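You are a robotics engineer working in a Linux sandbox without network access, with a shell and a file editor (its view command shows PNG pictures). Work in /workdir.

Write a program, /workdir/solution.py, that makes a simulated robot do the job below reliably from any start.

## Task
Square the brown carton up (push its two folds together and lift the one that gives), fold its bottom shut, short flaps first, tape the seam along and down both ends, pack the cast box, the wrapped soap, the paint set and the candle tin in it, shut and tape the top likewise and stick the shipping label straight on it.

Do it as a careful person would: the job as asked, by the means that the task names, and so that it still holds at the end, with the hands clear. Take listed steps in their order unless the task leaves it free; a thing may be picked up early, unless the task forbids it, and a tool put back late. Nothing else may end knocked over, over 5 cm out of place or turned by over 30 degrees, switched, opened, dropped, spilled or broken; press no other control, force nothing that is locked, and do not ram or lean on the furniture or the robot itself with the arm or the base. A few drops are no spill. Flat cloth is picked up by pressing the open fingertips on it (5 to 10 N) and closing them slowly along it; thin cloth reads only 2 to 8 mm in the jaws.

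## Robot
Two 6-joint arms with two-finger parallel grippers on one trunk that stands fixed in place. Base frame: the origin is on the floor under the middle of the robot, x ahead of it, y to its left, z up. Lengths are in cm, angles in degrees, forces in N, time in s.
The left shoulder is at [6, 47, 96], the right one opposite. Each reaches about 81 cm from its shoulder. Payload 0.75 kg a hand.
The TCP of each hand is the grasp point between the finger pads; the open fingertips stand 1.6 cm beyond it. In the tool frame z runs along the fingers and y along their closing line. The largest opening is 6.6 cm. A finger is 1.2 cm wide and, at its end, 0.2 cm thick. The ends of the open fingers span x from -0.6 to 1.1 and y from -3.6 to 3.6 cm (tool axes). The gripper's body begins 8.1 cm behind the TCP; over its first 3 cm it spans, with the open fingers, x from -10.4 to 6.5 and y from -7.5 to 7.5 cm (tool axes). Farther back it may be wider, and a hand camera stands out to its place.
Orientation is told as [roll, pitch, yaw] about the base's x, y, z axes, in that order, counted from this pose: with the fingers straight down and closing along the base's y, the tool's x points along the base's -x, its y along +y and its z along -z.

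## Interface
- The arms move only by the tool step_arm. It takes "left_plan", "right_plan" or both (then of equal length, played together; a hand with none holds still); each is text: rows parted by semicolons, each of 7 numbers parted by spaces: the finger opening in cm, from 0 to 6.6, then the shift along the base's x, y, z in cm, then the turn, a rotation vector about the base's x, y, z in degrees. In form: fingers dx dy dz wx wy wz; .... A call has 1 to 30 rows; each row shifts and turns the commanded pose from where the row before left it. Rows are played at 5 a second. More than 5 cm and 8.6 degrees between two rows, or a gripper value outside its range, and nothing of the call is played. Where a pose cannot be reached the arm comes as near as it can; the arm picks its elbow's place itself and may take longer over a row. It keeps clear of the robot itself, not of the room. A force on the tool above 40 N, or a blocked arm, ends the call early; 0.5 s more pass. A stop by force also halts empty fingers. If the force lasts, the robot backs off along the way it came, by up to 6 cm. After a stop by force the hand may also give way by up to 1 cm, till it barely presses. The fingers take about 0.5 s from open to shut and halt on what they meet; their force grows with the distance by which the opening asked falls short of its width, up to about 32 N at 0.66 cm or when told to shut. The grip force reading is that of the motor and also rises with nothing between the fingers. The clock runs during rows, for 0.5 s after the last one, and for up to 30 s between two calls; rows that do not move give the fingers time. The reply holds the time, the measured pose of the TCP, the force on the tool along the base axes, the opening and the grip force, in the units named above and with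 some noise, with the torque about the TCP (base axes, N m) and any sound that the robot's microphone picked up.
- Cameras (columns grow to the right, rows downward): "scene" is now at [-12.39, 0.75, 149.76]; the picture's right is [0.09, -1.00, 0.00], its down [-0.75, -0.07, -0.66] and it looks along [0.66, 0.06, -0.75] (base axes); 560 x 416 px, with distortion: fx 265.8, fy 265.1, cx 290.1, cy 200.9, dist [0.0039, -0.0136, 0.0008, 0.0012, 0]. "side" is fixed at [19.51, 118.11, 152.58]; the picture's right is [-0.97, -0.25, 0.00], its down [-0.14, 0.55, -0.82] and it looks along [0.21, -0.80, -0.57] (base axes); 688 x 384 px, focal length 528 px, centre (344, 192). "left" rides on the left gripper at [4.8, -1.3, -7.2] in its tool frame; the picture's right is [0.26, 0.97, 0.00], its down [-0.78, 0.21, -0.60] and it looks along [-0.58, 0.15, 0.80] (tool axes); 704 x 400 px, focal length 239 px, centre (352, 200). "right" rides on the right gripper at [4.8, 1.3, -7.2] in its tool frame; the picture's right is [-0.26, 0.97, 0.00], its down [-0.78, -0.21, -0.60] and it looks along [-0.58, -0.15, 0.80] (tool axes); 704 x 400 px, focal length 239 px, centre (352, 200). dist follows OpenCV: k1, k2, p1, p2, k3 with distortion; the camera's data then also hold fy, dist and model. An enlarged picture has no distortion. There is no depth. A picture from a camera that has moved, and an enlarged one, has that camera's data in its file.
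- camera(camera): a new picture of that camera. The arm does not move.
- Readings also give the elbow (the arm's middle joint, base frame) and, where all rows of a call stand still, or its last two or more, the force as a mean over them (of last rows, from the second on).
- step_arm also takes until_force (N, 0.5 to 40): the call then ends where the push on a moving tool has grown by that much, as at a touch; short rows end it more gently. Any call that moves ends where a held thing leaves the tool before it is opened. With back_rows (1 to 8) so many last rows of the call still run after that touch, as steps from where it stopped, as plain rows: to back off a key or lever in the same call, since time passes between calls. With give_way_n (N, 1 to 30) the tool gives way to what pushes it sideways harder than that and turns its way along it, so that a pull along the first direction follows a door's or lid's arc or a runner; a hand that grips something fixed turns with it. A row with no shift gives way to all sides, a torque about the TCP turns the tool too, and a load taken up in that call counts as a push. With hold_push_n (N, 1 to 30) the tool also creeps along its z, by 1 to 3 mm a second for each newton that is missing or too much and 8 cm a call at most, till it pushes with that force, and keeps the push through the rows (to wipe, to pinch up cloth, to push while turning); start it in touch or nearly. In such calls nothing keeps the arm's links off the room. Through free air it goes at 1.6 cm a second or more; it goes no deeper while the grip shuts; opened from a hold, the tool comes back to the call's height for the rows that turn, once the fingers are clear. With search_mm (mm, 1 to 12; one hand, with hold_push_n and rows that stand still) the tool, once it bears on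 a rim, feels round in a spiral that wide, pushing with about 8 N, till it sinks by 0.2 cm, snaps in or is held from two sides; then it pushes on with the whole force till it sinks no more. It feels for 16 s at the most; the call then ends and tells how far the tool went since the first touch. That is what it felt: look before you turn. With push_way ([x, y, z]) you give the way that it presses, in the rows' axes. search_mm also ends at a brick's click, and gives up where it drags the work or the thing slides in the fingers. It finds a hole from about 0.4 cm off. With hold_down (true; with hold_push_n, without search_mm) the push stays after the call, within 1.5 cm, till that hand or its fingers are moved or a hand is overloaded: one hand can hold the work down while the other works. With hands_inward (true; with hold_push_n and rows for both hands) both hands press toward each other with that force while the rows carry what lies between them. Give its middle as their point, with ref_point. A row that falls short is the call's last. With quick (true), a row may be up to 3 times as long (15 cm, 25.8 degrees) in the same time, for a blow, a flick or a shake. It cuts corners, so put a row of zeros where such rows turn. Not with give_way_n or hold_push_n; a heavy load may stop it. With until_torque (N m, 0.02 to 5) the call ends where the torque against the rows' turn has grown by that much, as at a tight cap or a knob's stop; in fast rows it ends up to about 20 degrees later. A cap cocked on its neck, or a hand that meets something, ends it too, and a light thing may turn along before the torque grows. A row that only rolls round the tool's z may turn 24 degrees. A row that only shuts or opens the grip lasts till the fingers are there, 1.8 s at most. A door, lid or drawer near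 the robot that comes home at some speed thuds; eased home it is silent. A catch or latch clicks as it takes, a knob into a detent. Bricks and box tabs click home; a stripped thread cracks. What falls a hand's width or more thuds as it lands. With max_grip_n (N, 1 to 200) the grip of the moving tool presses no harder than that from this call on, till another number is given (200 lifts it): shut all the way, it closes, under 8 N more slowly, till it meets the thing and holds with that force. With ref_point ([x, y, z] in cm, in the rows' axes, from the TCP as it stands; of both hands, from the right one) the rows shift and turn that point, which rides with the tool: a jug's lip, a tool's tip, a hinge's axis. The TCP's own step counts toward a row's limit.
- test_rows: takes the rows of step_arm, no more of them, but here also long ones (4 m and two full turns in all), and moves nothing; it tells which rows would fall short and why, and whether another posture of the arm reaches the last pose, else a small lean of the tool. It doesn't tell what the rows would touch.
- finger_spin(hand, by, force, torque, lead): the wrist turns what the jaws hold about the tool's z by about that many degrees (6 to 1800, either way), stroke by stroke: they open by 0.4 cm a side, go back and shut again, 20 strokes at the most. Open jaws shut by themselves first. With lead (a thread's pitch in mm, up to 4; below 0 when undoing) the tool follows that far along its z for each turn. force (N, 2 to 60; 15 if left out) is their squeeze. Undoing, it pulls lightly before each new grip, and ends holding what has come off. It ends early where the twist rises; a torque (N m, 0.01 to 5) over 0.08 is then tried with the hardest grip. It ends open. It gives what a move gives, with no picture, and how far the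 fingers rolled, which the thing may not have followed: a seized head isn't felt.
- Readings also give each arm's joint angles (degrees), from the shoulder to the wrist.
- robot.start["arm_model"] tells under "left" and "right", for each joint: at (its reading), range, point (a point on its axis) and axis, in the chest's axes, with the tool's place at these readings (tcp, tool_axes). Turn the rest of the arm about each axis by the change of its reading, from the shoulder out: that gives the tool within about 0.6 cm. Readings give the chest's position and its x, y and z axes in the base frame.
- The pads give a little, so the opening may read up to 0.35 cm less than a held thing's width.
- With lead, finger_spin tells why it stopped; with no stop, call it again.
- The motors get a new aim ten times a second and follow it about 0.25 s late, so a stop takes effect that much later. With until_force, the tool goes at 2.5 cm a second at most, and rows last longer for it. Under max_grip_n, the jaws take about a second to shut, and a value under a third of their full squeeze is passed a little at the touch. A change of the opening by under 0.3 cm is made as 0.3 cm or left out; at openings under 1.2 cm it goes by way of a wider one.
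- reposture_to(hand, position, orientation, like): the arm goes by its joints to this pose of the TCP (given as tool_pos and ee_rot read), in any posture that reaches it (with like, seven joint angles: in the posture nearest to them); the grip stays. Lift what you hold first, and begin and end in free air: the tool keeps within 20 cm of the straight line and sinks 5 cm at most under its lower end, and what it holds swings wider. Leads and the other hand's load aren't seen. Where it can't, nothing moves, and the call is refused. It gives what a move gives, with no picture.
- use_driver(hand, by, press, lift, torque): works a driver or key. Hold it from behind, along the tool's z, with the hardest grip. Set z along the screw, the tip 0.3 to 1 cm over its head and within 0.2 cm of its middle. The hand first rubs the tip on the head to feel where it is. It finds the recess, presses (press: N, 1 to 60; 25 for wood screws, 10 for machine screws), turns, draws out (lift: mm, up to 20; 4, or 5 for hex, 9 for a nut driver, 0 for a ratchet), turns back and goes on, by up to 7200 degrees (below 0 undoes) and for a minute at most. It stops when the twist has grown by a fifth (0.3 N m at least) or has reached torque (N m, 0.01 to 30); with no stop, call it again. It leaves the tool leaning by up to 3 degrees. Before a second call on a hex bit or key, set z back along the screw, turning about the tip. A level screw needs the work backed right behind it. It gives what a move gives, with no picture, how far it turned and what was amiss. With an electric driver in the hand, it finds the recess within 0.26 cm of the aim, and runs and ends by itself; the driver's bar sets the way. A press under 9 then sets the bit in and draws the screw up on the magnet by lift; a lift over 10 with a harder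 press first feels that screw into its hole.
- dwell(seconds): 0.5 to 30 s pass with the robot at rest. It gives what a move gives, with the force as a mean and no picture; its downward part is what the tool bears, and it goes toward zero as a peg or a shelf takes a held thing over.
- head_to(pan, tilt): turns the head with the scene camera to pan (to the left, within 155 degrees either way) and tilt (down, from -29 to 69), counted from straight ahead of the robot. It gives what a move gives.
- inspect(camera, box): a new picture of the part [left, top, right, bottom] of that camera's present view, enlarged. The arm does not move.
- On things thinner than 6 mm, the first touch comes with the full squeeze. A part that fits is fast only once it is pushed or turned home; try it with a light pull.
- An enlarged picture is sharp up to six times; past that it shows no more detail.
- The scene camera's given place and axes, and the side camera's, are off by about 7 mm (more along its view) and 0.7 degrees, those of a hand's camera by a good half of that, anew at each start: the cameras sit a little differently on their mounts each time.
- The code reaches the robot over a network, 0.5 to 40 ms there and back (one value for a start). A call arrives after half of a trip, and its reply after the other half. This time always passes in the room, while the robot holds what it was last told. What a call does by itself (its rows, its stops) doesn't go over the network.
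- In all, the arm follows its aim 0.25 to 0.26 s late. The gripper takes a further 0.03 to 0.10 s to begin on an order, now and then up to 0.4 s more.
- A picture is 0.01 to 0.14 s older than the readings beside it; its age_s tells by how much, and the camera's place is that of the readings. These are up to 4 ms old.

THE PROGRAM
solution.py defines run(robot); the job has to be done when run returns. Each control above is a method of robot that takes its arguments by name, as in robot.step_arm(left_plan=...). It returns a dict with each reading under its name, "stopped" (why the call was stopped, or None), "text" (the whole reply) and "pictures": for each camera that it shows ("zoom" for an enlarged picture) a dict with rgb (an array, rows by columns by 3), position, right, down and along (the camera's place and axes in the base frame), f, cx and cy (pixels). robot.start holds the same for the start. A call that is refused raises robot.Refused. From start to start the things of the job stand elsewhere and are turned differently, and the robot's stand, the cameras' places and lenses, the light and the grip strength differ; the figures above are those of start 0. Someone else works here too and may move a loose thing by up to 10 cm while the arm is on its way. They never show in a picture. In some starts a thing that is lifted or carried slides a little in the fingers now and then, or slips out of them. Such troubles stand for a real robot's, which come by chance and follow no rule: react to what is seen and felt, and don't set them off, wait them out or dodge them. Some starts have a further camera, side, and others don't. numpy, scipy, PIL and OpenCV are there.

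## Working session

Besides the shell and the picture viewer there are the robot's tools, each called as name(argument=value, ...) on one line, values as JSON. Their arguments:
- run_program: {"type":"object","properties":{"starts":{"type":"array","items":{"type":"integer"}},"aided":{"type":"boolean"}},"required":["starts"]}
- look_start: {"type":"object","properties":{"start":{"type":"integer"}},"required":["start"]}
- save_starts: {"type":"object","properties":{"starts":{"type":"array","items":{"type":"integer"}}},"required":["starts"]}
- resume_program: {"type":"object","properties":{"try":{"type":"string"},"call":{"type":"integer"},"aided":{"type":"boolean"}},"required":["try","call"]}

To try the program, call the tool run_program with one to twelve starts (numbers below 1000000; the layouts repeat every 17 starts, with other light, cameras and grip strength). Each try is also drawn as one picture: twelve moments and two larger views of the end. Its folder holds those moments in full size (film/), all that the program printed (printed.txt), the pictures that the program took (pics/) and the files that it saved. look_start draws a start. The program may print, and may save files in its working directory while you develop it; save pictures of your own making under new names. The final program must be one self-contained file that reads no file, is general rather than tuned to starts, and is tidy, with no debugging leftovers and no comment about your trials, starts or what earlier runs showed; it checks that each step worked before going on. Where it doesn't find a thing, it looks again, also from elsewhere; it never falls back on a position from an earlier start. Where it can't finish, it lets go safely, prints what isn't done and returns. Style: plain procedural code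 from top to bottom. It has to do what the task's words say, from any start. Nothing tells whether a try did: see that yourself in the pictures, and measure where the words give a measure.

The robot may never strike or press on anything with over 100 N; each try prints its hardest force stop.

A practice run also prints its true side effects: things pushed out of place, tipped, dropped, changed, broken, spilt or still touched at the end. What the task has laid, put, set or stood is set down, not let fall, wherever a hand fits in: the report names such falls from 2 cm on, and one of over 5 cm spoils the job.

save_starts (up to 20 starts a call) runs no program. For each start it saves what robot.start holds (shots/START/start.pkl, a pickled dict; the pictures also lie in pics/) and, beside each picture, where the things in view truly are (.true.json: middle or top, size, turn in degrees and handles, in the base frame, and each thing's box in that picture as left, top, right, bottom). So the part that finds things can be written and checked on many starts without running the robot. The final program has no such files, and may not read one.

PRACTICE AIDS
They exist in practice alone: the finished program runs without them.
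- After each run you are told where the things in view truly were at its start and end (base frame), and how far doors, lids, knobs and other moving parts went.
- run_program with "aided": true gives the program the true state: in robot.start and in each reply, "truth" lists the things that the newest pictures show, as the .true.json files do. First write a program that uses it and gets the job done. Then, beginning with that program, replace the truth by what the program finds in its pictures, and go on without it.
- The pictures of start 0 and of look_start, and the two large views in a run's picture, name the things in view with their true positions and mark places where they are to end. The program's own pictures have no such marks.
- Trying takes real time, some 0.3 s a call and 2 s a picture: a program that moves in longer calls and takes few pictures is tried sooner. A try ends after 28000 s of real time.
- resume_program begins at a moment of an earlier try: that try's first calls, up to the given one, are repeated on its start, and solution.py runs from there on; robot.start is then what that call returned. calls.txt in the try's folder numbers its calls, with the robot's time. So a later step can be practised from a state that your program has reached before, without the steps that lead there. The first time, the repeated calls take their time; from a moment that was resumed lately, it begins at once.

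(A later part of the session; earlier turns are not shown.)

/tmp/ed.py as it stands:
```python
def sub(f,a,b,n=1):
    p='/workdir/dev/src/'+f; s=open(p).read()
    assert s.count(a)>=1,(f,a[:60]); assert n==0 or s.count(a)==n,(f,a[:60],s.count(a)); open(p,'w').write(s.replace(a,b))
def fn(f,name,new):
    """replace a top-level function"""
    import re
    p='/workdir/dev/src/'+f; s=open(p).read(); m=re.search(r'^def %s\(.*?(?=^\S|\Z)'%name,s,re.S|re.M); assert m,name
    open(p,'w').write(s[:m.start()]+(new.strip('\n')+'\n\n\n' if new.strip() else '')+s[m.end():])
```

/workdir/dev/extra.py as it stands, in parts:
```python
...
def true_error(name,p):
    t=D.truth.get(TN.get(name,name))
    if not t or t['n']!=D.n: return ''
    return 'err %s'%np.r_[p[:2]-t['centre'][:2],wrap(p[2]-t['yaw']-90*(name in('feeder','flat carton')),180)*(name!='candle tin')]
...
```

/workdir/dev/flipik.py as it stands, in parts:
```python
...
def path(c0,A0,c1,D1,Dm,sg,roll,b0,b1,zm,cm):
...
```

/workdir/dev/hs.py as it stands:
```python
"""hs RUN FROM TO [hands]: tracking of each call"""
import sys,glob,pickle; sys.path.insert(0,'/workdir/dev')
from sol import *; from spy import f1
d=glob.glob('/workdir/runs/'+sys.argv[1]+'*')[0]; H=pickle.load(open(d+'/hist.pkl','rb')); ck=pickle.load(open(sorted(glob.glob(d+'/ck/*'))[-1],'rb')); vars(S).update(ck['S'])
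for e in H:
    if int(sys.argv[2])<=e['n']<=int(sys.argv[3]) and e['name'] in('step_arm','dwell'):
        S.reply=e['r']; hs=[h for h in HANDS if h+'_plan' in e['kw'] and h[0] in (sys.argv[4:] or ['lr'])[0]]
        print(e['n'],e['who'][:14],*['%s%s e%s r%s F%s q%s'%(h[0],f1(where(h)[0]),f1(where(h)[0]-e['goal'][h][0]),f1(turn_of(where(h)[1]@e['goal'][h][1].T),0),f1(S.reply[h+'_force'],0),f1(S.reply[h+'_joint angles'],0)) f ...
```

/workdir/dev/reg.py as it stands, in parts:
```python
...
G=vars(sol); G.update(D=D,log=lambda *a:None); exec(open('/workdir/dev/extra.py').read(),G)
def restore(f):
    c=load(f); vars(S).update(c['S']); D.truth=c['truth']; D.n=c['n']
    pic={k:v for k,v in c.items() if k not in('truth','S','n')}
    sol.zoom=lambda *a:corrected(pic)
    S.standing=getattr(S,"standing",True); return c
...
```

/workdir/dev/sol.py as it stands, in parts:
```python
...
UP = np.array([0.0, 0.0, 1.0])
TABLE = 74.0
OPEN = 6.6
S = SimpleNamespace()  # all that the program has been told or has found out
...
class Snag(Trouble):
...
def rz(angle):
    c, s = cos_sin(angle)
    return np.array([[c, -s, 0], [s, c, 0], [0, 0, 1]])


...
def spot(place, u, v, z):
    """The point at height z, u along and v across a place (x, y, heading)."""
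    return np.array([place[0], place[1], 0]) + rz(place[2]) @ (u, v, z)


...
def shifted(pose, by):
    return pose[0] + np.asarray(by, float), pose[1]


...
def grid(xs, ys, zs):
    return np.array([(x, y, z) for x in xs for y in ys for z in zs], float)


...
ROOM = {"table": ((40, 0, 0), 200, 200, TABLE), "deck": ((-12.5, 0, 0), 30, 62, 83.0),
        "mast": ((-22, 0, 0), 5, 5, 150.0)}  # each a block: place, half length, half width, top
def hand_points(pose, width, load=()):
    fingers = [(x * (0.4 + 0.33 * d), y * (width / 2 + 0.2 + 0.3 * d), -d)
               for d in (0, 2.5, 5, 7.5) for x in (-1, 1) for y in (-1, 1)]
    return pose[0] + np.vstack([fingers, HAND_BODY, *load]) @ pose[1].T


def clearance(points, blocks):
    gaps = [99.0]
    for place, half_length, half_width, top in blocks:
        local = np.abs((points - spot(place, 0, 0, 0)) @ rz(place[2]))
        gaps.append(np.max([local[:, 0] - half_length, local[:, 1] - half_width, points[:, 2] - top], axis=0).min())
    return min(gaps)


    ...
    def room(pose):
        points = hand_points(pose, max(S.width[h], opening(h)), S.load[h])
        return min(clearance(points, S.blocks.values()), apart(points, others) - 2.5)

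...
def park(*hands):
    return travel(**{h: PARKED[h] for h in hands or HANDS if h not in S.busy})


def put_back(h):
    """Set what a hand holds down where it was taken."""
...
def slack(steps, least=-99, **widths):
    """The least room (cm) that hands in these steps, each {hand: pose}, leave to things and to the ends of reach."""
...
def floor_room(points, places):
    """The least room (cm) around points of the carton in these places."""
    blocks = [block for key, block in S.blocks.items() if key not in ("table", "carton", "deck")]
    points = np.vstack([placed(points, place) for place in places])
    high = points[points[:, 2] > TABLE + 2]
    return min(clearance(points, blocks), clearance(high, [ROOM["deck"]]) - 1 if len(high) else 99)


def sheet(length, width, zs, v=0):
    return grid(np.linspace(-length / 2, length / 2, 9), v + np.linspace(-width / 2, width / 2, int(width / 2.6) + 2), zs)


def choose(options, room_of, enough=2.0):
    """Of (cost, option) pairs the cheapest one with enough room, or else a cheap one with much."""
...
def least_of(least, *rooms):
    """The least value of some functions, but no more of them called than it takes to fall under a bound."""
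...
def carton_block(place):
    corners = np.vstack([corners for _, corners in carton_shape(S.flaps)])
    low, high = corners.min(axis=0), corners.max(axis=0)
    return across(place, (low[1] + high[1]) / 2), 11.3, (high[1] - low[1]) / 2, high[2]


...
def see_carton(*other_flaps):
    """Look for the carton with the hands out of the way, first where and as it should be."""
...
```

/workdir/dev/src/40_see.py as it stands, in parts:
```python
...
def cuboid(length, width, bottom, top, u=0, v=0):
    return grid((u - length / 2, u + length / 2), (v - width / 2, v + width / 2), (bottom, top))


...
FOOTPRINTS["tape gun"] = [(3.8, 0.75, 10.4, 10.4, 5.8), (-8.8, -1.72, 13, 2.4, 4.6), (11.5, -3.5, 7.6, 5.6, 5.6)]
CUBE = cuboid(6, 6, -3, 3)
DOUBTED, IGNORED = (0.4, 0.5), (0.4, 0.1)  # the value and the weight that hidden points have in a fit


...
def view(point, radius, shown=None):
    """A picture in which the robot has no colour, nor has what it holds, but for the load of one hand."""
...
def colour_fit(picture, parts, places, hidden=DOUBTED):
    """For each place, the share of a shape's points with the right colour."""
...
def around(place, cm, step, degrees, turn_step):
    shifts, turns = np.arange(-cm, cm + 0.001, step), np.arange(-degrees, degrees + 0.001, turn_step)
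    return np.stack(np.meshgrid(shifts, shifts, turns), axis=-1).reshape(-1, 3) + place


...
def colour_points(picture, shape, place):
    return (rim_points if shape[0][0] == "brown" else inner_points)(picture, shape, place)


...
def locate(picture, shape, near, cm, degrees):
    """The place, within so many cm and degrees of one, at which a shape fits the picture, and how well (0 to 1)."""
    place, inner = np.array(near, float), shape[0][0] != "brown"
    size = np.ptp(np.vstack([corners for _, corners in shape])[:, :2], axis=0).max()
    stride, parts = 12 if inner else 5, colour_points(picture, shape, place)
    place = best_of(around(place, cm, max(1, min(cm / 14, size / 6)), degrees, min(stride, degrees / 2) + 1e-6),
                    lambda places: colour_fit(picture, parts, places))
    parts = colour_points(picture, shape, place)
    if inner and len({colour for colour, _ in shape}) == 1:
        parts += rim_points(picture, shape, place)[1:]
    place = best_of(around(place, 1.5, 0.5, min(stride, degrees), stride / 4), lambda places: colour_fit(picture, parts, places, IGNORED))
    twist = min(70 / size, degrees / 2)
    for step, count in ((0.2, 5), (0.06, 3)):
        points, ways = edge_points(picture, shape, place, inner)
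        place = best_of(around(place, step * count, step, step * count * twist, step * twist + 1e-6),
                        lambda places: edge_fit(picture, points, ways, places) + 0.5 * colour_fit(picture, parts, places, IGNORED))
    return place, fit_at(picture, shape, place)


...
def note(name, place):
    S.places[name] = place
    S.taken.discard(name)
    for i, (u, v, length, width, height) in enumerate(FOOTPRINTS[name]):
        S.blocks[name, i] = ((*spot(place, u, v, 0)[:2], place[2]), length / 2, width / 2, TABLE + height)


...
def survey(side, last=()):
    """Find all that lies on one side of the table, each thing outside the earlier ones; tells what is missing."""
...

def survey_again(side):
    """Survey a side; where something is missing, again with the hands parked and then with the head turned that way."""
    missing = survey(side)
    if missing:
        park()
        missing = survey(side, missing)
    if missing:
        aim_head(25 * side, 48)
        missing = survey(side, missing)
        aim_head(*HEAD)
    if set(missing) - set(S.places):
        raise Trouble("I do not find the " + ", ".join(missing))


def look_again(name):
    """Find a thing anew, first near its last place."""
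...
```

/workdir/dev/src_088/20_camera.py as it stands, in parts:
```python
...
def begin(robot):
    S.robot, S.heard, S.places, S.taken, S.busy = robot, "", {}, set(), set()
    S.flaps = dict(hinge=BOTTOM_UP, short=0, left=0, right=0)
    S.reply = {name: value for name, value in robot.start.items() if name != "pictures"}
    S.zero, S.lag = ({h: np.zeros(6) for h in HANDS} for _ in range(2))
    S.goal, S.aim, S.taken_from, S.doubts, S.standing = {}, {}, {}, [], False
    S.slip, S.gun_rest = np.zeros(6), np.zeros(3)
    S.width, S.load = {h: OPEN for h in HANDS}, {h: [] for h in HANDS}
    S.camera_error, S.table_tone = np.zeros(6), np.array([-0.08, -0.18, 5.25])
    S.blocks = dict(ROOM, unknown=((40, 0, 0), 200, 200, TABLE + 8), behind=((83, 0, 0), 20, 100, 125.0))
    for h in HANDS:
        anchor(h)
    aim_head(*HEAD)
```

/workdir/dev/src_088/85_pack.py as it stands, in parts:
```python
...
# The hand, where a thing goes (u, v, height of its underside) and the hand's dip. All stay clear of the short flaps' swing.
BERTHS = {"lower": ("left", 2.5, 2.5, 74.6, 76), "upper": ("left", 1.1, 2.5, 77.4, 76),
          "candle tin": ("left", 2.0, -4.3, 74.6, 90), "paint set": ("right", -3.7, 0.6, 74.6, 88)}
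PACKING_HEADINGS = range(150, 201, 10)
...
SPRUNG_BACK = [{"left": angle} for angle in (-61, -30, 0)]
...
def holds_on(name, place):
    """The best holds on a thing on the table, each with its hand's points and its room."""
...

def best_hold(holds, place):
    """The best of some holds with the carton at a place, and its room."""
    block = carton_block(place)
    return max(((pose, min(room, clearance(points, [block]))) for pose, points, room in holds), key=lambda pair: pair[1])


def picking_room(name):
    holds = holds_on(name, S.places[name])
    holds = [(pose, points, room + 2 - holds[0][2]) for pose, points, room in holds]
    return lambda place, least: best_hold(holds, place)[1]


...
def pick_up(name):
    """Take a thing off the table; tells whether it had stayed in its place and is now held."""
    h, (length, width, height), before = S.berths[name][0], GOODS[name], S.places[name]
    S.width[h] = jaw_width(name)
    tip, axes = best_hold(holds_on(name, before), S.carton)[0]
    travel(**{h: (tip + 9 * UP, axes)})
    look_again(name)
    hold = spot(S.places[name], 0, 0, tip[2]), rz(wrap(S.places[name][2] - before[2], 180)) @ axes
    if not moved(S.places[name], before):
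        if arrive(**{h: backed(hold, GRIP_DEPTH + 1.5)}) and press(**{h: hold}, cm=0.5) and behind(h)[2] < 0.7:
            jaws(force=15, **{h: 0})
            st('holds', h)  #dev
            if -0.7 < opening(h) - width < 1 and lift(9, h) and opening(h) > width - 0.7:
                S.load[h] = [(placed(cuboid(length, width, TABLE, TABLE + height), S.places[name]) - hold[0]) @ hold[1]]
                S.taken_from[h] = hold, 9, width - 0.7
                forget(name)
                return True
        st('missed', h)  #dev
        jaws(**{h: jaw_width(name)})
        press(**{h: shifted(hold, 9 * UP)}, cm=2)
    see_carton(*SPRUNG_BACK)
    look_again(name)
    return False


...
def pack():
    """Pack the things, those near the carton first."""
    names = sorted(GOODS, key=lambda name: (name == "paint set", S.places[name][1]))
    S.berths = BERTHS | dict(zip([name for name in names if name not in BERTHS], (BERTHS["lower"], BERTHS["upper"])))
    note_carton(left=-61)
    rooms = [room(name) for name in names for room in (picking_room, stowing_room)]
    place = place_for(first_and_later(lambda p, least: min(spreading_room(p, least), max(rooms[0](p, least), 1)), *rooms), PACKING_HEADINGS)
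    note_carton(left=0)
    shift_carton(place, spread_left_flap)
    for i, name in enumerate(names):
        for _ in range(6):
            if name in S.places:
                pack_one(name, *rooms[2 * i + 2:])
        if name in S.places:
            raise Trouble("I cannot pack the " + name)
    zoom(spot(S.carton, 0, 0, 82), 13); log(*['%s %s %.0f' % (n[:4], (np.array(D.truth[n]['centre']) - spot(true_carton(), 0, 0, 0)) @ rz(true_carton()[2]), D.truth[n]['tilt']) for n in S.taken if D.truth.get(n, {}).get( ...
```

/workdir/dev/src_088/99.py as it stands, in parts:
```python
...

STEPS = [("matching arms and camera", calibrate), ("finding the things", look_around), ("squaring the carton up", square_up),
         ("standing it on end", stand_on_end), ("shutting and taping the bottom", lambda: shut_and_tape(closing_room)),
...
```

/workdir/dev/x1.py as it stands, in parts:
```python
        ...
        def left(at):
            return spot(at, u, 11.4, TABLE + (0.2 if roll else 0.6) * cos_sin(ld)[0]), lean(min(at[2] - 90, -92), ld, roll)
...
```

```bash
cd /workdir; cat > dev/e1.py <<'EOF'
from ed import *
sub('85_pack.py','''BERTHS = {"lower": ("left", 2.5, 2.5, 74.6, 76), "upper": ("left", 1.1, 2.5, 77.4, 76),
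''','''BERTHS = {"wrapped soap": ("left", 2.5, 2.5, 74.6, 76), "cast box": ("left", 1.1, 2.5, 77.4, 76),
''')
sub('85_pack.py','''    S.berths = BERTHS | dict(zip([name for name in names if name not in BERTHS], (BERTHS["lower"], BERTHS["upper"])))
''','''    if names.index("cast box") < names.index("wrapped soap"):
        S.berths = BERTHS | {"cast box": BERTHS["wrapped soap"], "wrapped soap": BERTHS["cast box"]}
''')
fn('85_pack.py','best_hold','''def best_hold(holds, carton):
    """The best of some holds beside the carton's block, and its room."""
    return max(((pose, min(room, clearance(points, [carton]))) for pose, points, room in holds), key=lambda pair: pair[1])
''')
sub('85_pack.py','best_hold(holds, place)[1]','best_hold(holds, carton_block(place))[1]')
sub('85_pack.py','best_hold(holds_on(name, before), S.carton)[0]','best_hold(holds_on(name, before), S.blocks.get("carton", ROOM["table"]))[0]')
sub('85_pack.py','''    see_carton(*SPRUNG_BACK)
    look_again(name)
    return False
''','''    park()
    if S.standing:
        see_carton(*SPRUNG_BACK)
    look_again(name)
    return False


def set_aside(name):
    """Put a thing that lies where the carton needs room on a bare spot farther left."""
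    def hold_at(place):
        return spot(place, 0, 0, tip[2] + 0.1), rz(place[2] - before[2]) @ axes

    def room_of(place, least):
        return least_of(least, lambda: 20 * (colour_fit(picture, [("table", patch)], place[None])[0] - 0.88),
                        lambda: floor_room(patch, [place]), lambda: hand_points(hold_at(place), OPEN)[:, 0].min() - 19,
                        lambda: slack([{"left": shifted(hold_at(place), cm * UP)} for cm in (0, 9)]))

    picture, patch, before = view((40, 28, TABLE), 22), sheet(11, 11, (TABLE,)), S.places[name]
    if pick_up(name):
        (tip, axes), *rest = S.taken_from["left"]
        spots = grid(range(26, 56, 2), range(16, 50, 2), before[2] + np.array([0, -30, 30]))
        place = choose([(0.02 * np.hypot(*(p - before)[:2]) + 0.005 * abs(p[2] - before[2]), p) for p in spots], room_of)[0]
        S.taken_from["left"] = hold_at(place), *rest
        put_back("left")
        note(name, place)
        park()
        look_again(name)
''')
sub('20_camera.py','''    S.slip, S.gun_rest = np.zeros(6), np.zeros(3)
''','''    S.slip, S.gun_rest, S.berths = np.zeros(6), np.zeros(3), BERTHS
''')
sub('99.py','''        survey_again(side)
''','''        survey_again(side)
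    for name in ("cast box", "wrapped soap", "candle tin") * 2:
        if S.places[name][1] < 9.5:
            set_aside(name)
''')
sub('99.py','"finding the things"','"finding the things and making room"')
sub('40_see.py','''    stride, parts = 12 if inner else 5, colour_points(picture, shape, place)
''','''    stride, parts = 12 if inner else 5, colour_points(picture, shape, place)
    plain = inner and len({colour for colour, _ in shape}) == 1
    if plain and len(shape) > 1:
        (length, width, _), middle = np.ptp(shape[0][1], axis=0), shape[0][1][:, 2].mean()
        parts.append(("not " + shape[0][0], np.array([(u * (length / 2 + 2), v * (width / 2 + 2), middle) for u, v in RING])))
''')
sub('40_see.py','''    if inner and len({colour for colour, _ in shape}) == 1:
        parts += rim''','''    if plain:
        parts += rim''')
sub('40_see.py','''CUBE = cuboid(6, 6, -3, 3)
''','''CUBE = cuboid(6, 6, -3, 3)
RING = [point for t in np.linspace(-0.7, 0.7, 5) for side in (-1, 1) for point in ((t, side), (side, t))]
''')
EOF
cd dev && python3 e1.py && cd .. && ./build final && cat > /tmp/t3.py <<'EOF'
import sys; sys.path.insert(0,'/workdir/dev')
from reg import *
import time
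for side,pat in ((-1,'030'),(1,'029')):
  for f in sorted(glob.glob('runs/08[5-9]*/my/%s*named-view.png'%pat))+sorted(glob.glob('runs/07*/my/%s*named-view.png'%pat))[::2]:
    c=restore(f); S.taken=set(); S.places={}
    out=[]; G['log']=lambda *a:out.append(a); t0=time.time()
    m=survey(side)
    errs=[true_error(k,v) for k,v in S.places.items()]
    print(f[5:17],m,[float(o[3]) for o in out],'%.1f'%(time.time()-t0),*[e[4:] for e in errs],flush=True)
EOF
timeout 500 python3 /tmp/t3.py
```

```text
final 1987 lines
085_start221 [] [] 0.5  [-0.4  0.  -0.5]
085_start222 [] [] 0.4 [0.6 0.7 1. ] [0.4 0.6 1.5]
085_start223 [] [] 0.4 [0.5 0.1 1.6] [ 0.4 -0.1  0.1]
085_start224 [] [] 0.4 [-0.6  0.2  1.6] [-0.6  0.1 -0.5]
085_start226 [] [] 0.4 [0.4 0.3 0.8] [0.4 0.2 0.5]
085_start228 [] [] 0.4 [0.7 0.6 1.2] [0.6 0.2 1.1]
085_start231 [] [] 0.4 [-1.  -0.4  0.3] [-0.8 -0.4 -0.6]
085_start232 [] [] 0.4 [ 0.   0.3 -1. ] [0.2 0.2 0.5]
085_start233 [] [] 0.4 [ 0.  -0.1 -0.4] [-0.  -0.1 -0.1]
085_start236 [] [] 0.4 [0.1 0.1 1.1] [ 0.2 -0.  -0. ]
085_start237 [] [] 0.3 [-0.9  0.3  1. ] [-0.8  0.3 -0.5]
086_start214 [] [] 0.3 [-1.  -0.4 -0.1] [-1.  -0.2 -1.8]
086_start222 [] [] 0.3 [0.4 0.6 1.2] [0.4 0.4 1. ]
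086_start224 [] [] 0.3 [-0.7  0.1  1.3] [-0.6  0.  -0. ]
086_start231 [] [] 0.3 [-1.  -0.4 -0.1] [-0.8 -0.3 -0.7]
086_start233 [] [] 0.3 [ 0.  -0.1 -0.5] [ 0.  -0.  -0.5]
087_start220 [] [] 0.3 [-1.1  0.5  0.1] [-0.8  0.3 -0.5]
087_start222 [] [] 0.3 [0.5 0.7 0.9] [0.4 0.5 1.5]
087_start224 [] [] 0.3 [-0.6  0.2  0.9] [-0.6  0.  -0.5]
087_start231 [] [] 0.3 [-1.  -0.4 -0.2] [-0.9 -0.3 -1.3]
087_start233 [] [] 0.3 [ 0.1 -0.1 -0.7] [ 0.  -0.  -0.5]
087_start237 [] [] 0.3 [-0.9  0.3  0.7] [-0.8  0.3 -0.5]
088_start256 [] [] 0.3 [0.3 0.5 1.5] [0.2 0.4 0.5]
088_start258 [] [] 0.3 [-0.8  0.1  1.3] [-0.7 -0.  -0.2]
088_start259 [] [] 0.3 [-0.5  0.1  1.5] [-0.4  0.1 -0.5]
088_start261 [] [] 0.3 [-0.4 -0.2  0.5] [-0.3 -0.2 -0. ]
088_start262 [] [] 0.4 [0.6 0.5 1. ] [0.5 0.2 0.9]
088_start263 [] [] 0.3 [-0.6  0.2  1. ] [-0.6  0.1 -0.1]
088_start264 [] [] 0.3 [-0.4  0.3  1.1] [-0.4  0.2  0. ]
088_start265 [] [] 0.3 [-1.  -0.6 -0.5] [-1.  -0.4 -1.3]
088_start266 [] [] 0.4 [0.3 0.3 0.3] [0.3 0.2 0.5]
088_start267 [] [] 0.3 [-0.  -0.1 -0.2] [ 0.  -0.  -0.5]
088_start268 [] [] 0.4 [0.1 0.8 1.3] [0.3 0.4 1. ]
088_start269 [] [] 0.4 [0.3 0.1 0.5] [0.2 0.  0.5]
085_start221 [] [] 7.7  [-0.5 -0.2 -0. ] [-0.4 -0.1  0.1] [-0.5 -0.1 -2.2]
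085_start222 [] [] 7.5  [-0.1  0.5  0. ] [-0.   0.6  0.4] [-0.   0.6  1.2]
085_start223 [] [] 7.3  [-0.   0.7  0. ] [-0.3  0.3  0.7] [-0.2  0.4  0. ]
085_start224 [] [] 7.7  [-0.5  0.3 -0. ] [-0.6  0.2 -0.2] [-0.6  0.3  0. ]
085_start226 [] [] 8.8  [0.4 0.2 0. ] [0.4 0.2 0. ] [0.3 0.1 0.2]
085_start228 [] [] 9.1  [-0.2  0.2  0. ] [-0.2  0.3  1.3] [-0.2  0.1  0.2]
085_start229 [] [] 8.8  [-0.7  0.5 -0. ] [-0.7  0.2 -0.2] [-0.8  0.3  0.7]
085_start231 [] [] 8.6  [ 0.1 -0.3 -0. ] [-0.2 -0.5 -0.5] [-0.1 -0.4 -1.2]
085_start232 [] [] 8.4  [ 0.4 -0.1 -0. ] [ 0.4 -0.2 -0.2] [ 0.4 -0.1  0. ]
085_start233 [] [] 8.9 [ 0.8  0.  -0.4] [ 0.6 -0.1 -0. ] [ 0.5 -0.1 -1. ] [ 0.5  0.1 -0.2]
085_start236 [] [] 8.5  [ 0.3 -0.  -0. ] [ 0.2 -0.   0.8] [ 0.2 -0.1  0.3]
085_start237 [] [] 9.0  [-0.6  0.2  0. ] [-0.7  0.3  0.5] [-0.8  0.2  1.3]
086_start214 [] [] 9.0  [ 0.1 -0.3 -0. ] [-0.3 -0.4 -0.5] [-0.2 -0.3 -1.3]
086_start222 [] [] 9.1  [-0.1  0.5  0. ] [-0.   0.6  0.3] [-0.   0.5  0.7]
086_start224 [] [] 8.9  [-0.5  0.1 -0. ] [-0.6  0.2 -0.2] [-0.6  0.2  0.2]
086_start231 [] [] 9.0  [ 0.1 -0.3 -0. ] [-0.3 -0.4 -0.1] [-0.2 -0.4 -0.7]
086_start233 [] [] 8.6 [ 0.7  0.1 -1.3] [ 0.6 -0.1 -0. ] [ 0.6  0.  -1.1] [0.5 0.1 0. ]
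087_start220 [] [] 8.7  [-0.7  0.1  0. ] [-0.8  0.2  0.6] [-0.8  0.2  0.3]
087_start222 [] [] 9.4  [-0.1  0.5  0. ] [-0.   0.6  0.3] [-0.   0.5  0.8]
087_start224 [] [] 9.1  [-0.5  0.1 -0. ] [-0.6  0.2 -0.2] [-0.6  0.2 -0.5]
087_start231 [] [] 9.7  [ 0.1 -0.3 -0. ] [-0.3 -0.4  0. ] [-0.2 -0.4 -1.2]
087_start233 [] [] 8.5 [ 0.7  0.1 -0.6] [ 0.7 -0.1 -0. ] [ 0.6  0.  -0.9] [ 0.5  0.1 -0.7]
087_start237 [] [] 9.3  [-0.7  0.1  0. ] [-0.7  0.3  0.5] [-0.8  0.2  0.8]
088_start256 [] [] 8.7  [-0.2  0.5  0. ] [-0.1  0.6 -0.2] [-0.2  0.4  0.8]
088_start258 [] [] 8.5  [-0.7  0.2 -0. ] [-0.7  0.2 -0.2] [-0.7  0.2 -0.7]
088_start259 [] [] 8.4  [-0.2  0.1  0. ] [-0.3  0.  -0.3] [-0.2  0.1 -0.7]
088_start261 [] [] 8.5  [ 0.2 -0.2  0. ] [ 0.1 -0.2  0.3] [ 0.  -0.2 -0.8]
088_start262 [] [] 9.1  [-0.2  0.1  0. ] [-0.1  0.2  1.3] [-0.2  0.1  0.2]
088_start263 [] [] 9.1  [-0.6  0.6 -0. ] [-0.8  0.2 -0.3] [-0.9  0.3  1. ]
088_start264 [] [] 8.5  [-0.4  0.  -0. ] [-0.4  0.1 -0.2] [-0.5  0.  -0.7]
088_start265 [] [] 8.3  [ 0.1 -0.3 -0. ] [-0.3 -0.5 -0.5] [-0.2 -0.4 -1. ]
088_start266 [] [] 8.5  [ 0.4  0.1 -0. ] [ 0.4 -0.   0.3] [ 0.4 -0.   0. ]
088_start267 [] [] 8.6 [ 0.8  0.1 -0.7] [ 0.7 -0.1 -0. ] [ 0.6 -0.1 -0.9] [0.6 0.1 2.2]
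088_start268 [] [] 8.5  [-0.4  0.3  0. ] [-0.4  0.1  0.8] [-0.3  0.1  1.2]
088_start269 [] [] 8.6  [ 0.1 -0.2  0. ] [ 0.2 -0.1  0.1] [ 0.1 -0.2  0.5]
```

```bash
cd /workdir; cat > dev/e1.py <<'EOF'
from ed import *
sub('40_see.py','np.arange(-degrees, degrees + 0.001, turn_step)','np.arange(-degrees, degrees + 0.001, max(turn_step, 0.01))')
sub('40_see.py','min(stride, degrees / 2) + 1e-6)','min(stride, degrees / 2))')
sub('40_see.py','step * twist + 1e-6)','step * twist)')
EOF
cd dev && python3 e1.py && cd .. && ./build final && timeout 500 python3 /tmp/t3.py | awk 'NR>34' | head -14; python3 dev/lint.py; cat dev/extra.py | head -60
```

```text
final 1987 lines
085_start221 [] [] 0.5  [-0.5 -0.2 -0. ] [-0.4 -0.1  0.1] [-0.5 -0.1 -2.2]
085_start222 [] [] 0.5  [-0.1  0.5  0. ] [-0.   0.6  0.4] [-0.   0.6  1.2]
085_start223 [] [] 0.6  [-0.   0.7  0. ] [-0.3  0.3  0.7] [-0.2  0.4  0. ]
085_start224 [] [] 0.5  [-0.5  0.3 -0. ] [-0.6  0.2 -0.2] [-0.6  0.3  0. ]
085_start226 [] [] 0.5  [0.4 0.2 0. ] [0.4 0.2 0. ] [0.3 0.1 0.2]
085_start228 [] [] 0.6  [-0.2  0.2  0. ] [-0.2  0.3  1.3] [-0.2  0.1  0.7]
085_start229 [] [] 0.6  [-0.7  0.5 -0. ] [-0.7  0.2 -0.2] [-0.8  0.3  0.7]
085_start231 [] [] 0.5  [ 0.1 -0.3 -0. ] [-0.2 -0.5 -0.5] [-0.1 -0.4 -1.2]
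085_start232 [] [] 0.7  [ 0.4 -0.1 -0. ] [ 0.4 -0.2 -0.2] [ 0.4 -0.1  0. ]
085_start233 [] [] 0.5 [ 0.8  0.  -0.4] [ 0.6 -0.1 -0. ] [ 0.5 -0.1 -1. ] [ 0.5  0.1 -0.2]
085_start236 [] [] 0.5  [ 0.3 -0.  -0. ] [ 0.2 -0.   0.8] [ 0.2 -0.1  0.3]
085_start237 [] [] 0.5  [-0.6  0.2  0. ] [-0.7  0.3  0.5] [-0.8  0.2  1.3]
086_start214 [] [] 0.5  [ 0.1 -0.3 -0. ] [-0.3 -0.4 -0.5] [-0.2 -0.3 -1.3]
086_start222 [] [] 0.5  [-0.1  0.5  0. ] [-0.   0.6  0.3] [-0.   0.5  0.7]
undefined set() unused set()

TN={'feeder':'label feeder','tape gun':'red tape gun','flat carton':'brown carton'}
def true_error(name,p):
    t=D.truth.get(TN.get(name,name))
    if not t or t['n']!=D.n: return ''
    return 'err %s'%np.r_[p[:2]-t['centre'][:2],wrap(p[2]-t['yaw']-90*(name in('feeder','flat carton')),180)*(name!='candle tin')]
def true_carton(p=None):
    T=D.truth; b=T.get('brown carton'); t=T.get('brown carton inside')
    if not b or not t or b['n']!=D.n: return None
    f=np.array(b['centre'],float); n=rz(b['yaw']+90)[:2,0]; n=n*np.sign(n@(np.array(t['top'][:2])-f[:2]))
    c=np.r_[f[:2]+7.65*n,180+wrap(b['yaw'],180)]
    return c if p is None else np.r_[p[:2]-c[:2],wrap(p[2]-c[2],180)]
def true_gun(guess):
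    t=D.truth['red tape gun']; c=np.array(t['centre'],float); hd=np.array(t['handles'][0],float)-c
    def f(w):
        R=turn(w)@guess; A=np.abs(R[2])@[15.35,6.25,2.9]
        return np.r_[(R@GH-hd)/0.06,(np.degrees(np.arccos(np.clip(R[2,2],-1,1)))-t['tilt'])/0.4,(A-(t['foot_top_z'][1]-t['foot_top_z'][0])/2)/0.15,w/30]
    return c,turn(least_squares(f,np.zeros(3)).x)@guess
def gun_report(tag,h='right'):
    if D.truth.get('red tape gun',{}).get('n')!=D.n: return log(tag,S.heard[-40:])
    F=gun_frames(S.slip); c,Rg=true_gun(F[:,:3]); C=true_carton(); C=S.carton if C is None else C; o=spot(C,0,0,S.flaps['hinge']+.55); Rc=rz(C[2])
    kin=placed(ROLLER,F); true=c+Rg@ROLLER; f=lambda v,d=1:'('+','.join('%.*f'%(d,x) for x in v)+')'
    G=where(h)[1]@GUN_IN_HAND
    log(tag.replace(' ',''),'true',f((true-o)@Rc),'-est',f((true-kin)@Rc),'dR',f(turn_of(G.T@Rg),0),*(['slip',f(S.slip[:3],0),f(S.slip[3:])] if tag.startswith('saw') else ['T%.2f'%(np.array(S.reply[h+'_torque'])@Rc)[1],'C',f(C-S.carton),''.join(w[0] for w in S.heard.replace('heard','').replace(':',' ').split())[-12:]]))
GH=np.array([-9.36,-1.66,0]); ROL=np.array([14.15,-5.05,0.1])

def far_wall_shot():
    pose=(spot(S.carton,-15,3,S.flaps['hinge']+3),lean(S.carton[2]+180,80,180))
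    try:
        if slack([{'right':pose}])>1.5: travel(right=pose); ask('camera',camera='right'); park()
        else: log('no far shot')
    except Trouble as e: log('no far shot',e)
```

```bash
cd /workdir; ls runs/088_start256; grep -n "" runs/088_start256/log.txt | sed -n '/== 7/,$p' | cut -c1-220 | head -50; python3 dev/hs.py 088_start256 344 356 r | cut -c1-200
```

```text
calls.txt
ck
film
film.png
hist.pkl
log.txt
my
pics
printed.txt
solution.py
176:308 == 7 shutting and taping the top  t=705 wall=1186
177:308   chose [ 39. -12. 165.] room 2.0
178:311   carton [ 33.12  -2.68 190.88] [ 0.08  0.61 -0.12] 0.93 fbf=90 lbf=90 ktf=-61 lw=90 rw=90 | (34.5,-10.8,79.0) -169 90
179:313 pinched r e(-0.2,0.1,-0.3) F(-1,-4,2) w0.2 fbf=90 lbf=90 rbf=90 lw=90 rw=90 | (34.5,-10.5,79.0) -169 90
180:314 shifted r e(-0.5,0.4,-0.3) F(4,7,-0) w0.2 fbf=90 lbf=90 rbf=90 lw=90 rw=90 | (36.6,-19.4,79.0) 166 90
181:318   carton [ 38.56 -11.42 166.88] [0.11 0.56 0.88] 0.99 0 -61 0  | (36.6,-19.4,79.0) 166 90
182:319   chose [ 38.56 -11.42 166.88] room 1.5
183:321   carton [ 38.42 -11.54 165.69] [-0.03  0.44 -0.31] 0.76 lbf=90 ktf=-61 lw=90 rw=90 | (36.6,-19.4,79.0) 166 90
184:323 130 l e(-0.2,0.2,-0.3) F(8,-13,2) r e(-0.2,-0.2,0.4) F(-12,-7,3) fbf=90 kbf=90 lbf=90 ltf=131 rtf=137 lw=90 rw=90 | (36.6,-19.3,79.0) 168 90
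185:327 creased l e(0.5,0.2,0.2) F(7,-13,3) w3.4 r e(-0.2,-0.0,-0.1) F(-10,-3,1) w1.1 fbf=90 kbf=90 lbf=90 ltf=170 rtf=138 lw=90 rw=90 | (36.3,-19.0,79.0) 167 90
186:329   ! crease_short_flaps<fold_shut  ['left hand out of reach, approached as far as the arm can: row 8 (row 8: the arm is stretched; short by 0.8 cm and 0.0 degrees)']
187:333   carton [ 38.06 -10.98 167.31] [0.04 0.57 0.31] 1.00 kbf=90 ktf=-61 ltf=99 rtf=82 lw=90 rw=90 | (36.3,-19.0,79.0) 167 90
188:335 right l(41.4,-2.9,82.2) e(0.9,0.3,-0.2) F(-2,9,2) r(39.0,-12.7,84.4) e(0.8,0.4,1.6) F(-1,-0,17) fbf=90 kbf=90 lbf=90 ftf=91 ktf=-30 ltf=99 rtf=93 lw=89 | (36.6,-18.6,79.0) 167 90
189:336 long l(39.5,-10.2,84.5) e(0.6,-0.4,1.7) F(-3,2,12) r(38.9,-12.6,84.4) e(0.7,0.4,1.6) F(-0,-0,20) fbf=90 kbf=90 lbf=90 ftf=91 ktf=91 ltf=99 rtf=95 lw=89 | (36.6,-18.6,79.0) 167 90
190:340 held l(31.2,-9.6,84.5) e(-0.0,0.1,1.9) F(-2,-0,11) w3.2 fbf=90 kbf=90 ftf=91 ktf=89 ltf=99 rtf=94 lw=89 rw=89 | (36.6,-18.6,79.0) 167 90
191:341   carton [ 38.2  -10.56 167.35] [-0.12  0.59  0.35] 0.78 fbf=90 kbf=90 ftf=91 ktf=89 ltf=99 rtf=94 lw=89 rw=89 | (36.6,-18.6,79.0) 167 90
192:344   again tape gun [ 48.22 -49.14  16.15] err [0.22 0.66 0.15] 0.97
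193:347 gun r e(-0.4,-0.0,-0.4) F(4,0,5) w2.0 fbf=90 kbf=90 lbf=90 ftf=90 ktf=89 ltf=99 lw=89 | (36.6,-18.6,79.0) 167 90
194:350 saw0.79 true (-30.2,34.0,1.2) -est (0.1,-0.3,0.8) dR (1,-6,1) slip (2,-4,-1) (0.7,0.0,0.3)
195:351   ! travel<start_strip row 12 (right hand): the held thing left the tool; the comma 
196:352 saw0.04 true (-21.5,8.6,-6.3) -est (-3.1,0.9,-14.9) dR (-135,61,-43) slip (2,-4,-1) (0.7,0.0,0.3)
197:355 pre heard: snap
198:356 (-9.1, -2.2, 4) 
199:357 (-9.3,0.5,7) true (-21.6,8.5,-6.8) -est (-12.0,9.6,-8.1) dR (31,80,26) T-0.01 C (0.1,-0.6,-0.3) 
200:358 (-11,3.2,8) true (-21.6,8.5,-6.8) -est (-10.5,9.5,-11.2) dR (31,80,25) T0.09 C (0.1,-0.6,-0.3) 
201:359 saw0.07 true (-21.6,8.5,-6.8) -est (-10.5,9.5,-11.2) dR (31,80,25) slip (2,-4,-1) (0.7,0.0,0.3)
202:362 (-9.3, -0.8, 8) 
203:363 (-4,np.float64(-1.6),9) true (-21.6,8.5,-6.8) -est (-17.8,9.4,-5.5) dR (32,80,25) T-0.13 C (0.1,-0.6,-0.3) 
204:366 saw 0.08 
205:368 pre 
206:369 (-8.6, -2.2, 5.5) 
207:370 (-8.8, 0.5, 8.5) 
208:371 (-11,3.2,8) true (-21.6,8.5,-6.8) -est (-10.7,9.4,-10.0) dR (31,81,26) T0.07 C (0.1,-0.6,-0.3) 
209:372 saw0.07 true (-21.6,8.5,-6.8) -est (-10.7,9.4,-10.0) dR (31,81,26) slip (2,-4,-1) (0.7,0.0,0.3)
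210:375 (-9.3, -0.8, 8) 
211:376 (-4,np.float64(-1.6),9) true (-21.6,8.5,-6.8) -est (-17.6,9.7,-5.5) dR (32,80,25) T-0.17 C (0.1,-0.6,-0.3) 
212:379 saw 0.09 
213:380 pre 
214:381 (-8.4, -2.2, 6.1) 
215:382 (-8.600000000000001,0.5,9.1) true (-21.6,8.5,-6.8) -est (-13.4,10.6,-6.8) dR (31,80,25) T0.01 C (0.1,-0.6,-0.3) 
216:383 (-11,3.2,8) true (-21.6,8.5,-6.8) -est (-10.8,9.7,-10.0) dR (31,80,25) T0.07 C (0.1,-0.6,-0.3) 
217:384 saw0.08 true (-21.6,8.5,-6.8) -est (-10.8,9.7,-10.0) dR (31,80,25) slip (2,-4,-1) (0.7,0.0,0.3)
218:387 (-9.3, -0.8, 8) 
219:388 (-4,np.float64(-1.6),9) true (-21.6,8.5,-6.8) -est (-17.7,9.3,-5.5) dR (32,80,25) T-0.13 C (0.1,-0.6,-0.3) 
220:391 saw 0.09 
221:393 pre 
222:394 (-8.4, -2.2, 6.1) 
223:395 (-8.600000000000001,0.5,9.1) true (-21.6,8.5,-6.8) -est (-13.5,8.6,-6.7) dR (32,81,26) T-0.04 C (0.1,-0.6,-0.3) 
224:396 (-11,3.2,8) true (-21.6,8.5,-6.8) -est (-10.7,9.6,-9.8) dR (31,80,26) T0.08 C (0.1,-0.6,-0.3) 
225:397 saw0.10 true (-21.6,8.5,-6.8) -est (-10.7,9.6,-9.8) dR (31,80,26) slip (2,-4,-1) (0.7,0.0,0.3)
345 take_gun<tape_ r(43.7,-52.1,79.8) e(-0.2,0.0,0.3) r(-0,1,-0) F(2,-0,3) q(-8,21,0,112,-2,48,151) fbf=90 kbf=90 lbf=90 ftf=90 ktf=89 ltf=99 lw=89 | (36.6,-18.6,79.0) 167 90
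346 take_gun<tape_ r(43.7,-52.2,74.3) e(-0.2,0.0,-0.1) r(-0,-0,-0) F(3,0,4) q(-8,28,0,114,-2,38,151) fbf=90 kbf=90 lbf=90 ftf=90 ktf=89 ltf=99 lw=89 | (36.6,-18.6,79.0) 167 90
347 jaws<take_gun r(43.5,-52.2,74.1) e(-0.4,-0.0,-0.4) r(-0,-0,-0) F(4,0,5) q(-8,29,0,114,-2,38,150) fbf=90 kbf=90 lbf=90 ftf=90 ktf=89 ltf=99 lw=89 | (36.6,-18.6,79.0) 167 90
348 lift<take_gun r(44.4,-52.2,95.3) e(0.5,-0.1,-1.1) r(0,1,-0) F(-0,0,-8) q(-8,8,0,98,-2,77,150) fbf=90 kbf=90 lbf=90 ftf=90 ktf=89 ltf=99 lw=89 | (36.6,-18.6,79.0) 167 90
349 jaws<take_gun r(44.4,-52.2,95.6) e(0.6,-0.0,-0.8) r(0,1,-0) F(4,-1,-6) q(-8,8,0,97,-2,77,150) fbf=90 kbf=90 lbf=90 ftf=90 ktf=89 ltf=99 lw=89 | (36.6,-18.6,79.0) 167 90
351 travel<start_s r(50.7,-40.3,99.4) e(-3.0,-9.4,-3.0) r(6,22,-52) F(-4,1,-2) q(3,11,0,88,11,72,78) fbf=90 kbf=90 lbf=90 ftf=90 ktf=89 ltf=99 lw=89 | (36.6,-18.6,79.0) 167 90
353 arrive<start_s r(55.1,-11.9,97.4) e(-0.1,0.0,-0.8) r(-1,2,1) F(-9,-4,-2) q(24,32,0,70,44,58,-82) fbf=90 kbf=90 lbf=90 ftf=88 ktf=87 ltf=99 lw=89 | (36.6,-18.6,79.0) 167 90
354 arrive<start_s r(55.4,-11.8,97.3) e(0.2,0.1,-0.8) r(-0,1,1) F(9,4,2) q(24,32,0,70,44,57,-82) fbf=90 kbf=90 lbf=90 ftf=88 ktf=87 ltf=99 lw=89 | (36.6,-18.6,79.0) 167 90
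355 arrive<start_s r(55.1,-12.0,98.3) e(-0.2,-0.1,0.2) r(-0,0,0) F(10,4,0) q(24,30,0,72,44,56,-82) fbf=90 kbf=90 lbf=90 ftf=88 ktf=87 ltf=99 lw=89 | (36.6,-18.6,79.0) 167 90
356 stroke<start_s r(49.6,-10.7,101.3) e(0.0,-0.1,0.5) r(0,-1,-0) F(0,0,-4) q(29,19,0,84,43,50,-80) fbf=90 kbf=90 lbf=90 ftf=87 ktf=86 ltf=99 lw=89 | (36.6,-18.6,79.0) 167 90
```

```bash
cd /workdir; cat dev/spy.py
```

```text
"""dev harness: logs, keeps pictures and truth, checkpoints between steps"""
import os,pickle,sys,time,traceback,shutil,numpy as np,cv2
np.set_printoptions(precision=2,suppress=True,linewidth=170)
D=type('D',(),{})(); D.n=0; D.truth={}; D.tag=''; D.hist=[]; D.fine=0
def log(*a):
    with open('log.txt','a') as f: print('%3d'%D.n,*a,file=f)
QUIET=('left_','right_','clock','chest','head','left joints','right joints','stops so far','stopped in')
class Spy:
    def __init__(s,robot,M): s.r=robot; s.M=M; s.start=robot.start; s.Refused=robot.Refused; s.note(robot.start)
    def note(s,r):
        if 'clock' in r: D.clock=r['clock']
        for t in r.get('truth',[]): D.truth[t['name']]=dict(t,t=D.clock,n=D.n)
    def __getattr__(s,name):
        def f(**kw):
            r=getattr(s.r,name)(**kw); S=s.M['S']
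            if name!='test_rows': D.n+=1
            s.note(r); who='<'.join(x.name for x in traceback.extract_stack()[::-1] if x.name not in('f','ask','play','press','move','zoom','<lambda>','<listcomp>','<dictcomp>'))
            who='<'.join(who.split('<')[:2])
            D.hist.append(dict(n=D.n,name=name,who=who,kw=kw,r={k:v for k,v in r.items() if k not in('pictures','truth')},goal=dict(getattr(S,'goal',{})),fl=flaps()))
            if name=='step_arm':
                extra=[l[:150] for l in r['text'].split('\n') if not l.startswith(QUIET)]
                if r['stopped'] or extra: log('  !',who,(r['stopped'] or '').replace('stopped in ','').replace('the force on the tool','F')[:60],extra or '')
            for k,c in r.get('pictures',{}).items():
                if name=='step_arm': continue
                os.makedirs('my',exist_ok=True); b='my/%03d_%s_%s'%(D.n,k[0],who.replace('<','-'))
                cv2.imwrite(b+'.png',c['rgb'][:,:,::-1])
                pickle.dump(dict({a:v for a,v in c.items() if a!='rgb'},truth=dict(D.truth),S={a:v for a,v in vars(S).items() if a!='robot'},n=D.n),open(b+'.pkl','wb'))
            return r
        return f
def f1(v,d=1): return '('+','.join('%.*f'%(d,x) for x in v)+')'
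def flaps():
    s=[''.join(w[0] if w!='back' else 'k' for w in n.split()[2:])+'=%.0f'%t['now'] for n,t in D.truth.items() if n.startswith('brown carton ') and 'now' in t and t['n']==D.n and abs(t['now'])>3 and 'back wall' not in n]
    b=D.truth.get('brown carton')
    return ' '.join(sorted(s,key=lambda x:(x[1],x[0])))+(' | %s %.0f %.0f'%(f1(b['centre']),b['yaw'],b['tilt']) if b and b['n']==D.n else '')
def st(tag,*hs,pos=False):
    M=D.M; S=M['S']
    log(tag,*['%s%s e%s F%s%s'%(h[0],f1(M['where'](h)[0]) if pos else '',f1(M['behind'](h)),f1(S.reply[h+'_force'],0),' w%.1f'%S.reply[h+'_width'] if S.reply[h+'_width']<6.3 else '') for h in hs or M['HANDS']],flaps())
def drive(robot,M,resume=None,until=None):
    S=M['S']; D.M=M; steps=M['STEPS']; names=[s[0] if isinstance(s[0],str) else s[0].__name__ for s in steps]; k=0; D.clock=0; os.makedirs('ck',exist_ok=True); t0=time.time()
    if resume:
        for f in os.listdir(f'/workdir/runs/{resume[0]}/ck'): 
            if int(f[:2])<=resume[1]: shutil.copy(f'/workdir/runs/{resume[0]}/ck/{f}','ck')
        k=resume[1]; ck=pickle.load(open('ck/%02d.pkl'%k,'rb')); vars(S).update(ck['S']); D.n=ck['n']; D.truth=ck['truth']; S.robot=Spy(robot,M)
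    else: M['begin'](Spy(robot,M))
    try:
        for i in range(k,len(steps) if until is None else until+1):
            pickle.dump(dict(S={a:v for a,v in vars(S).items() if a!='robot'},n=D.n,truth=D.truth),open('ck/%02d.pkl'%i,'wb'))
            log('== %d %s  t=%.0f wall=%.0f'%(i,names[i],D.clock,time.time()-t0)); steps[i][1]()
        pickle.dump(dict(S={a:v for a,v in vars(S).items() if a!='robot'},n=D.n,truth=D.truth),open('ck/%02d.pkl'%(i+1),'wb')); log('== END t=%.0f wall=%.0f'%(D.clock,time.time()-t0),flaps())
    except Exception as e:
        log('FAILED',repr(e),flaps(),'' if type(e).__name__=='Trouble' else ''.join(traceback.format_exc().splitlines(True)[-8:]))
    finally: pickle.dump(D.hist,open('hist.pkl','wb'))
def load(b):
    b=b[:-4] if b[-4]=='.' else b; c=pickle.load(open(b+'.pkl','rb')); c['rgb']=cv2.imread(b+'.png')[:,:,::-1].copy(); return c
```

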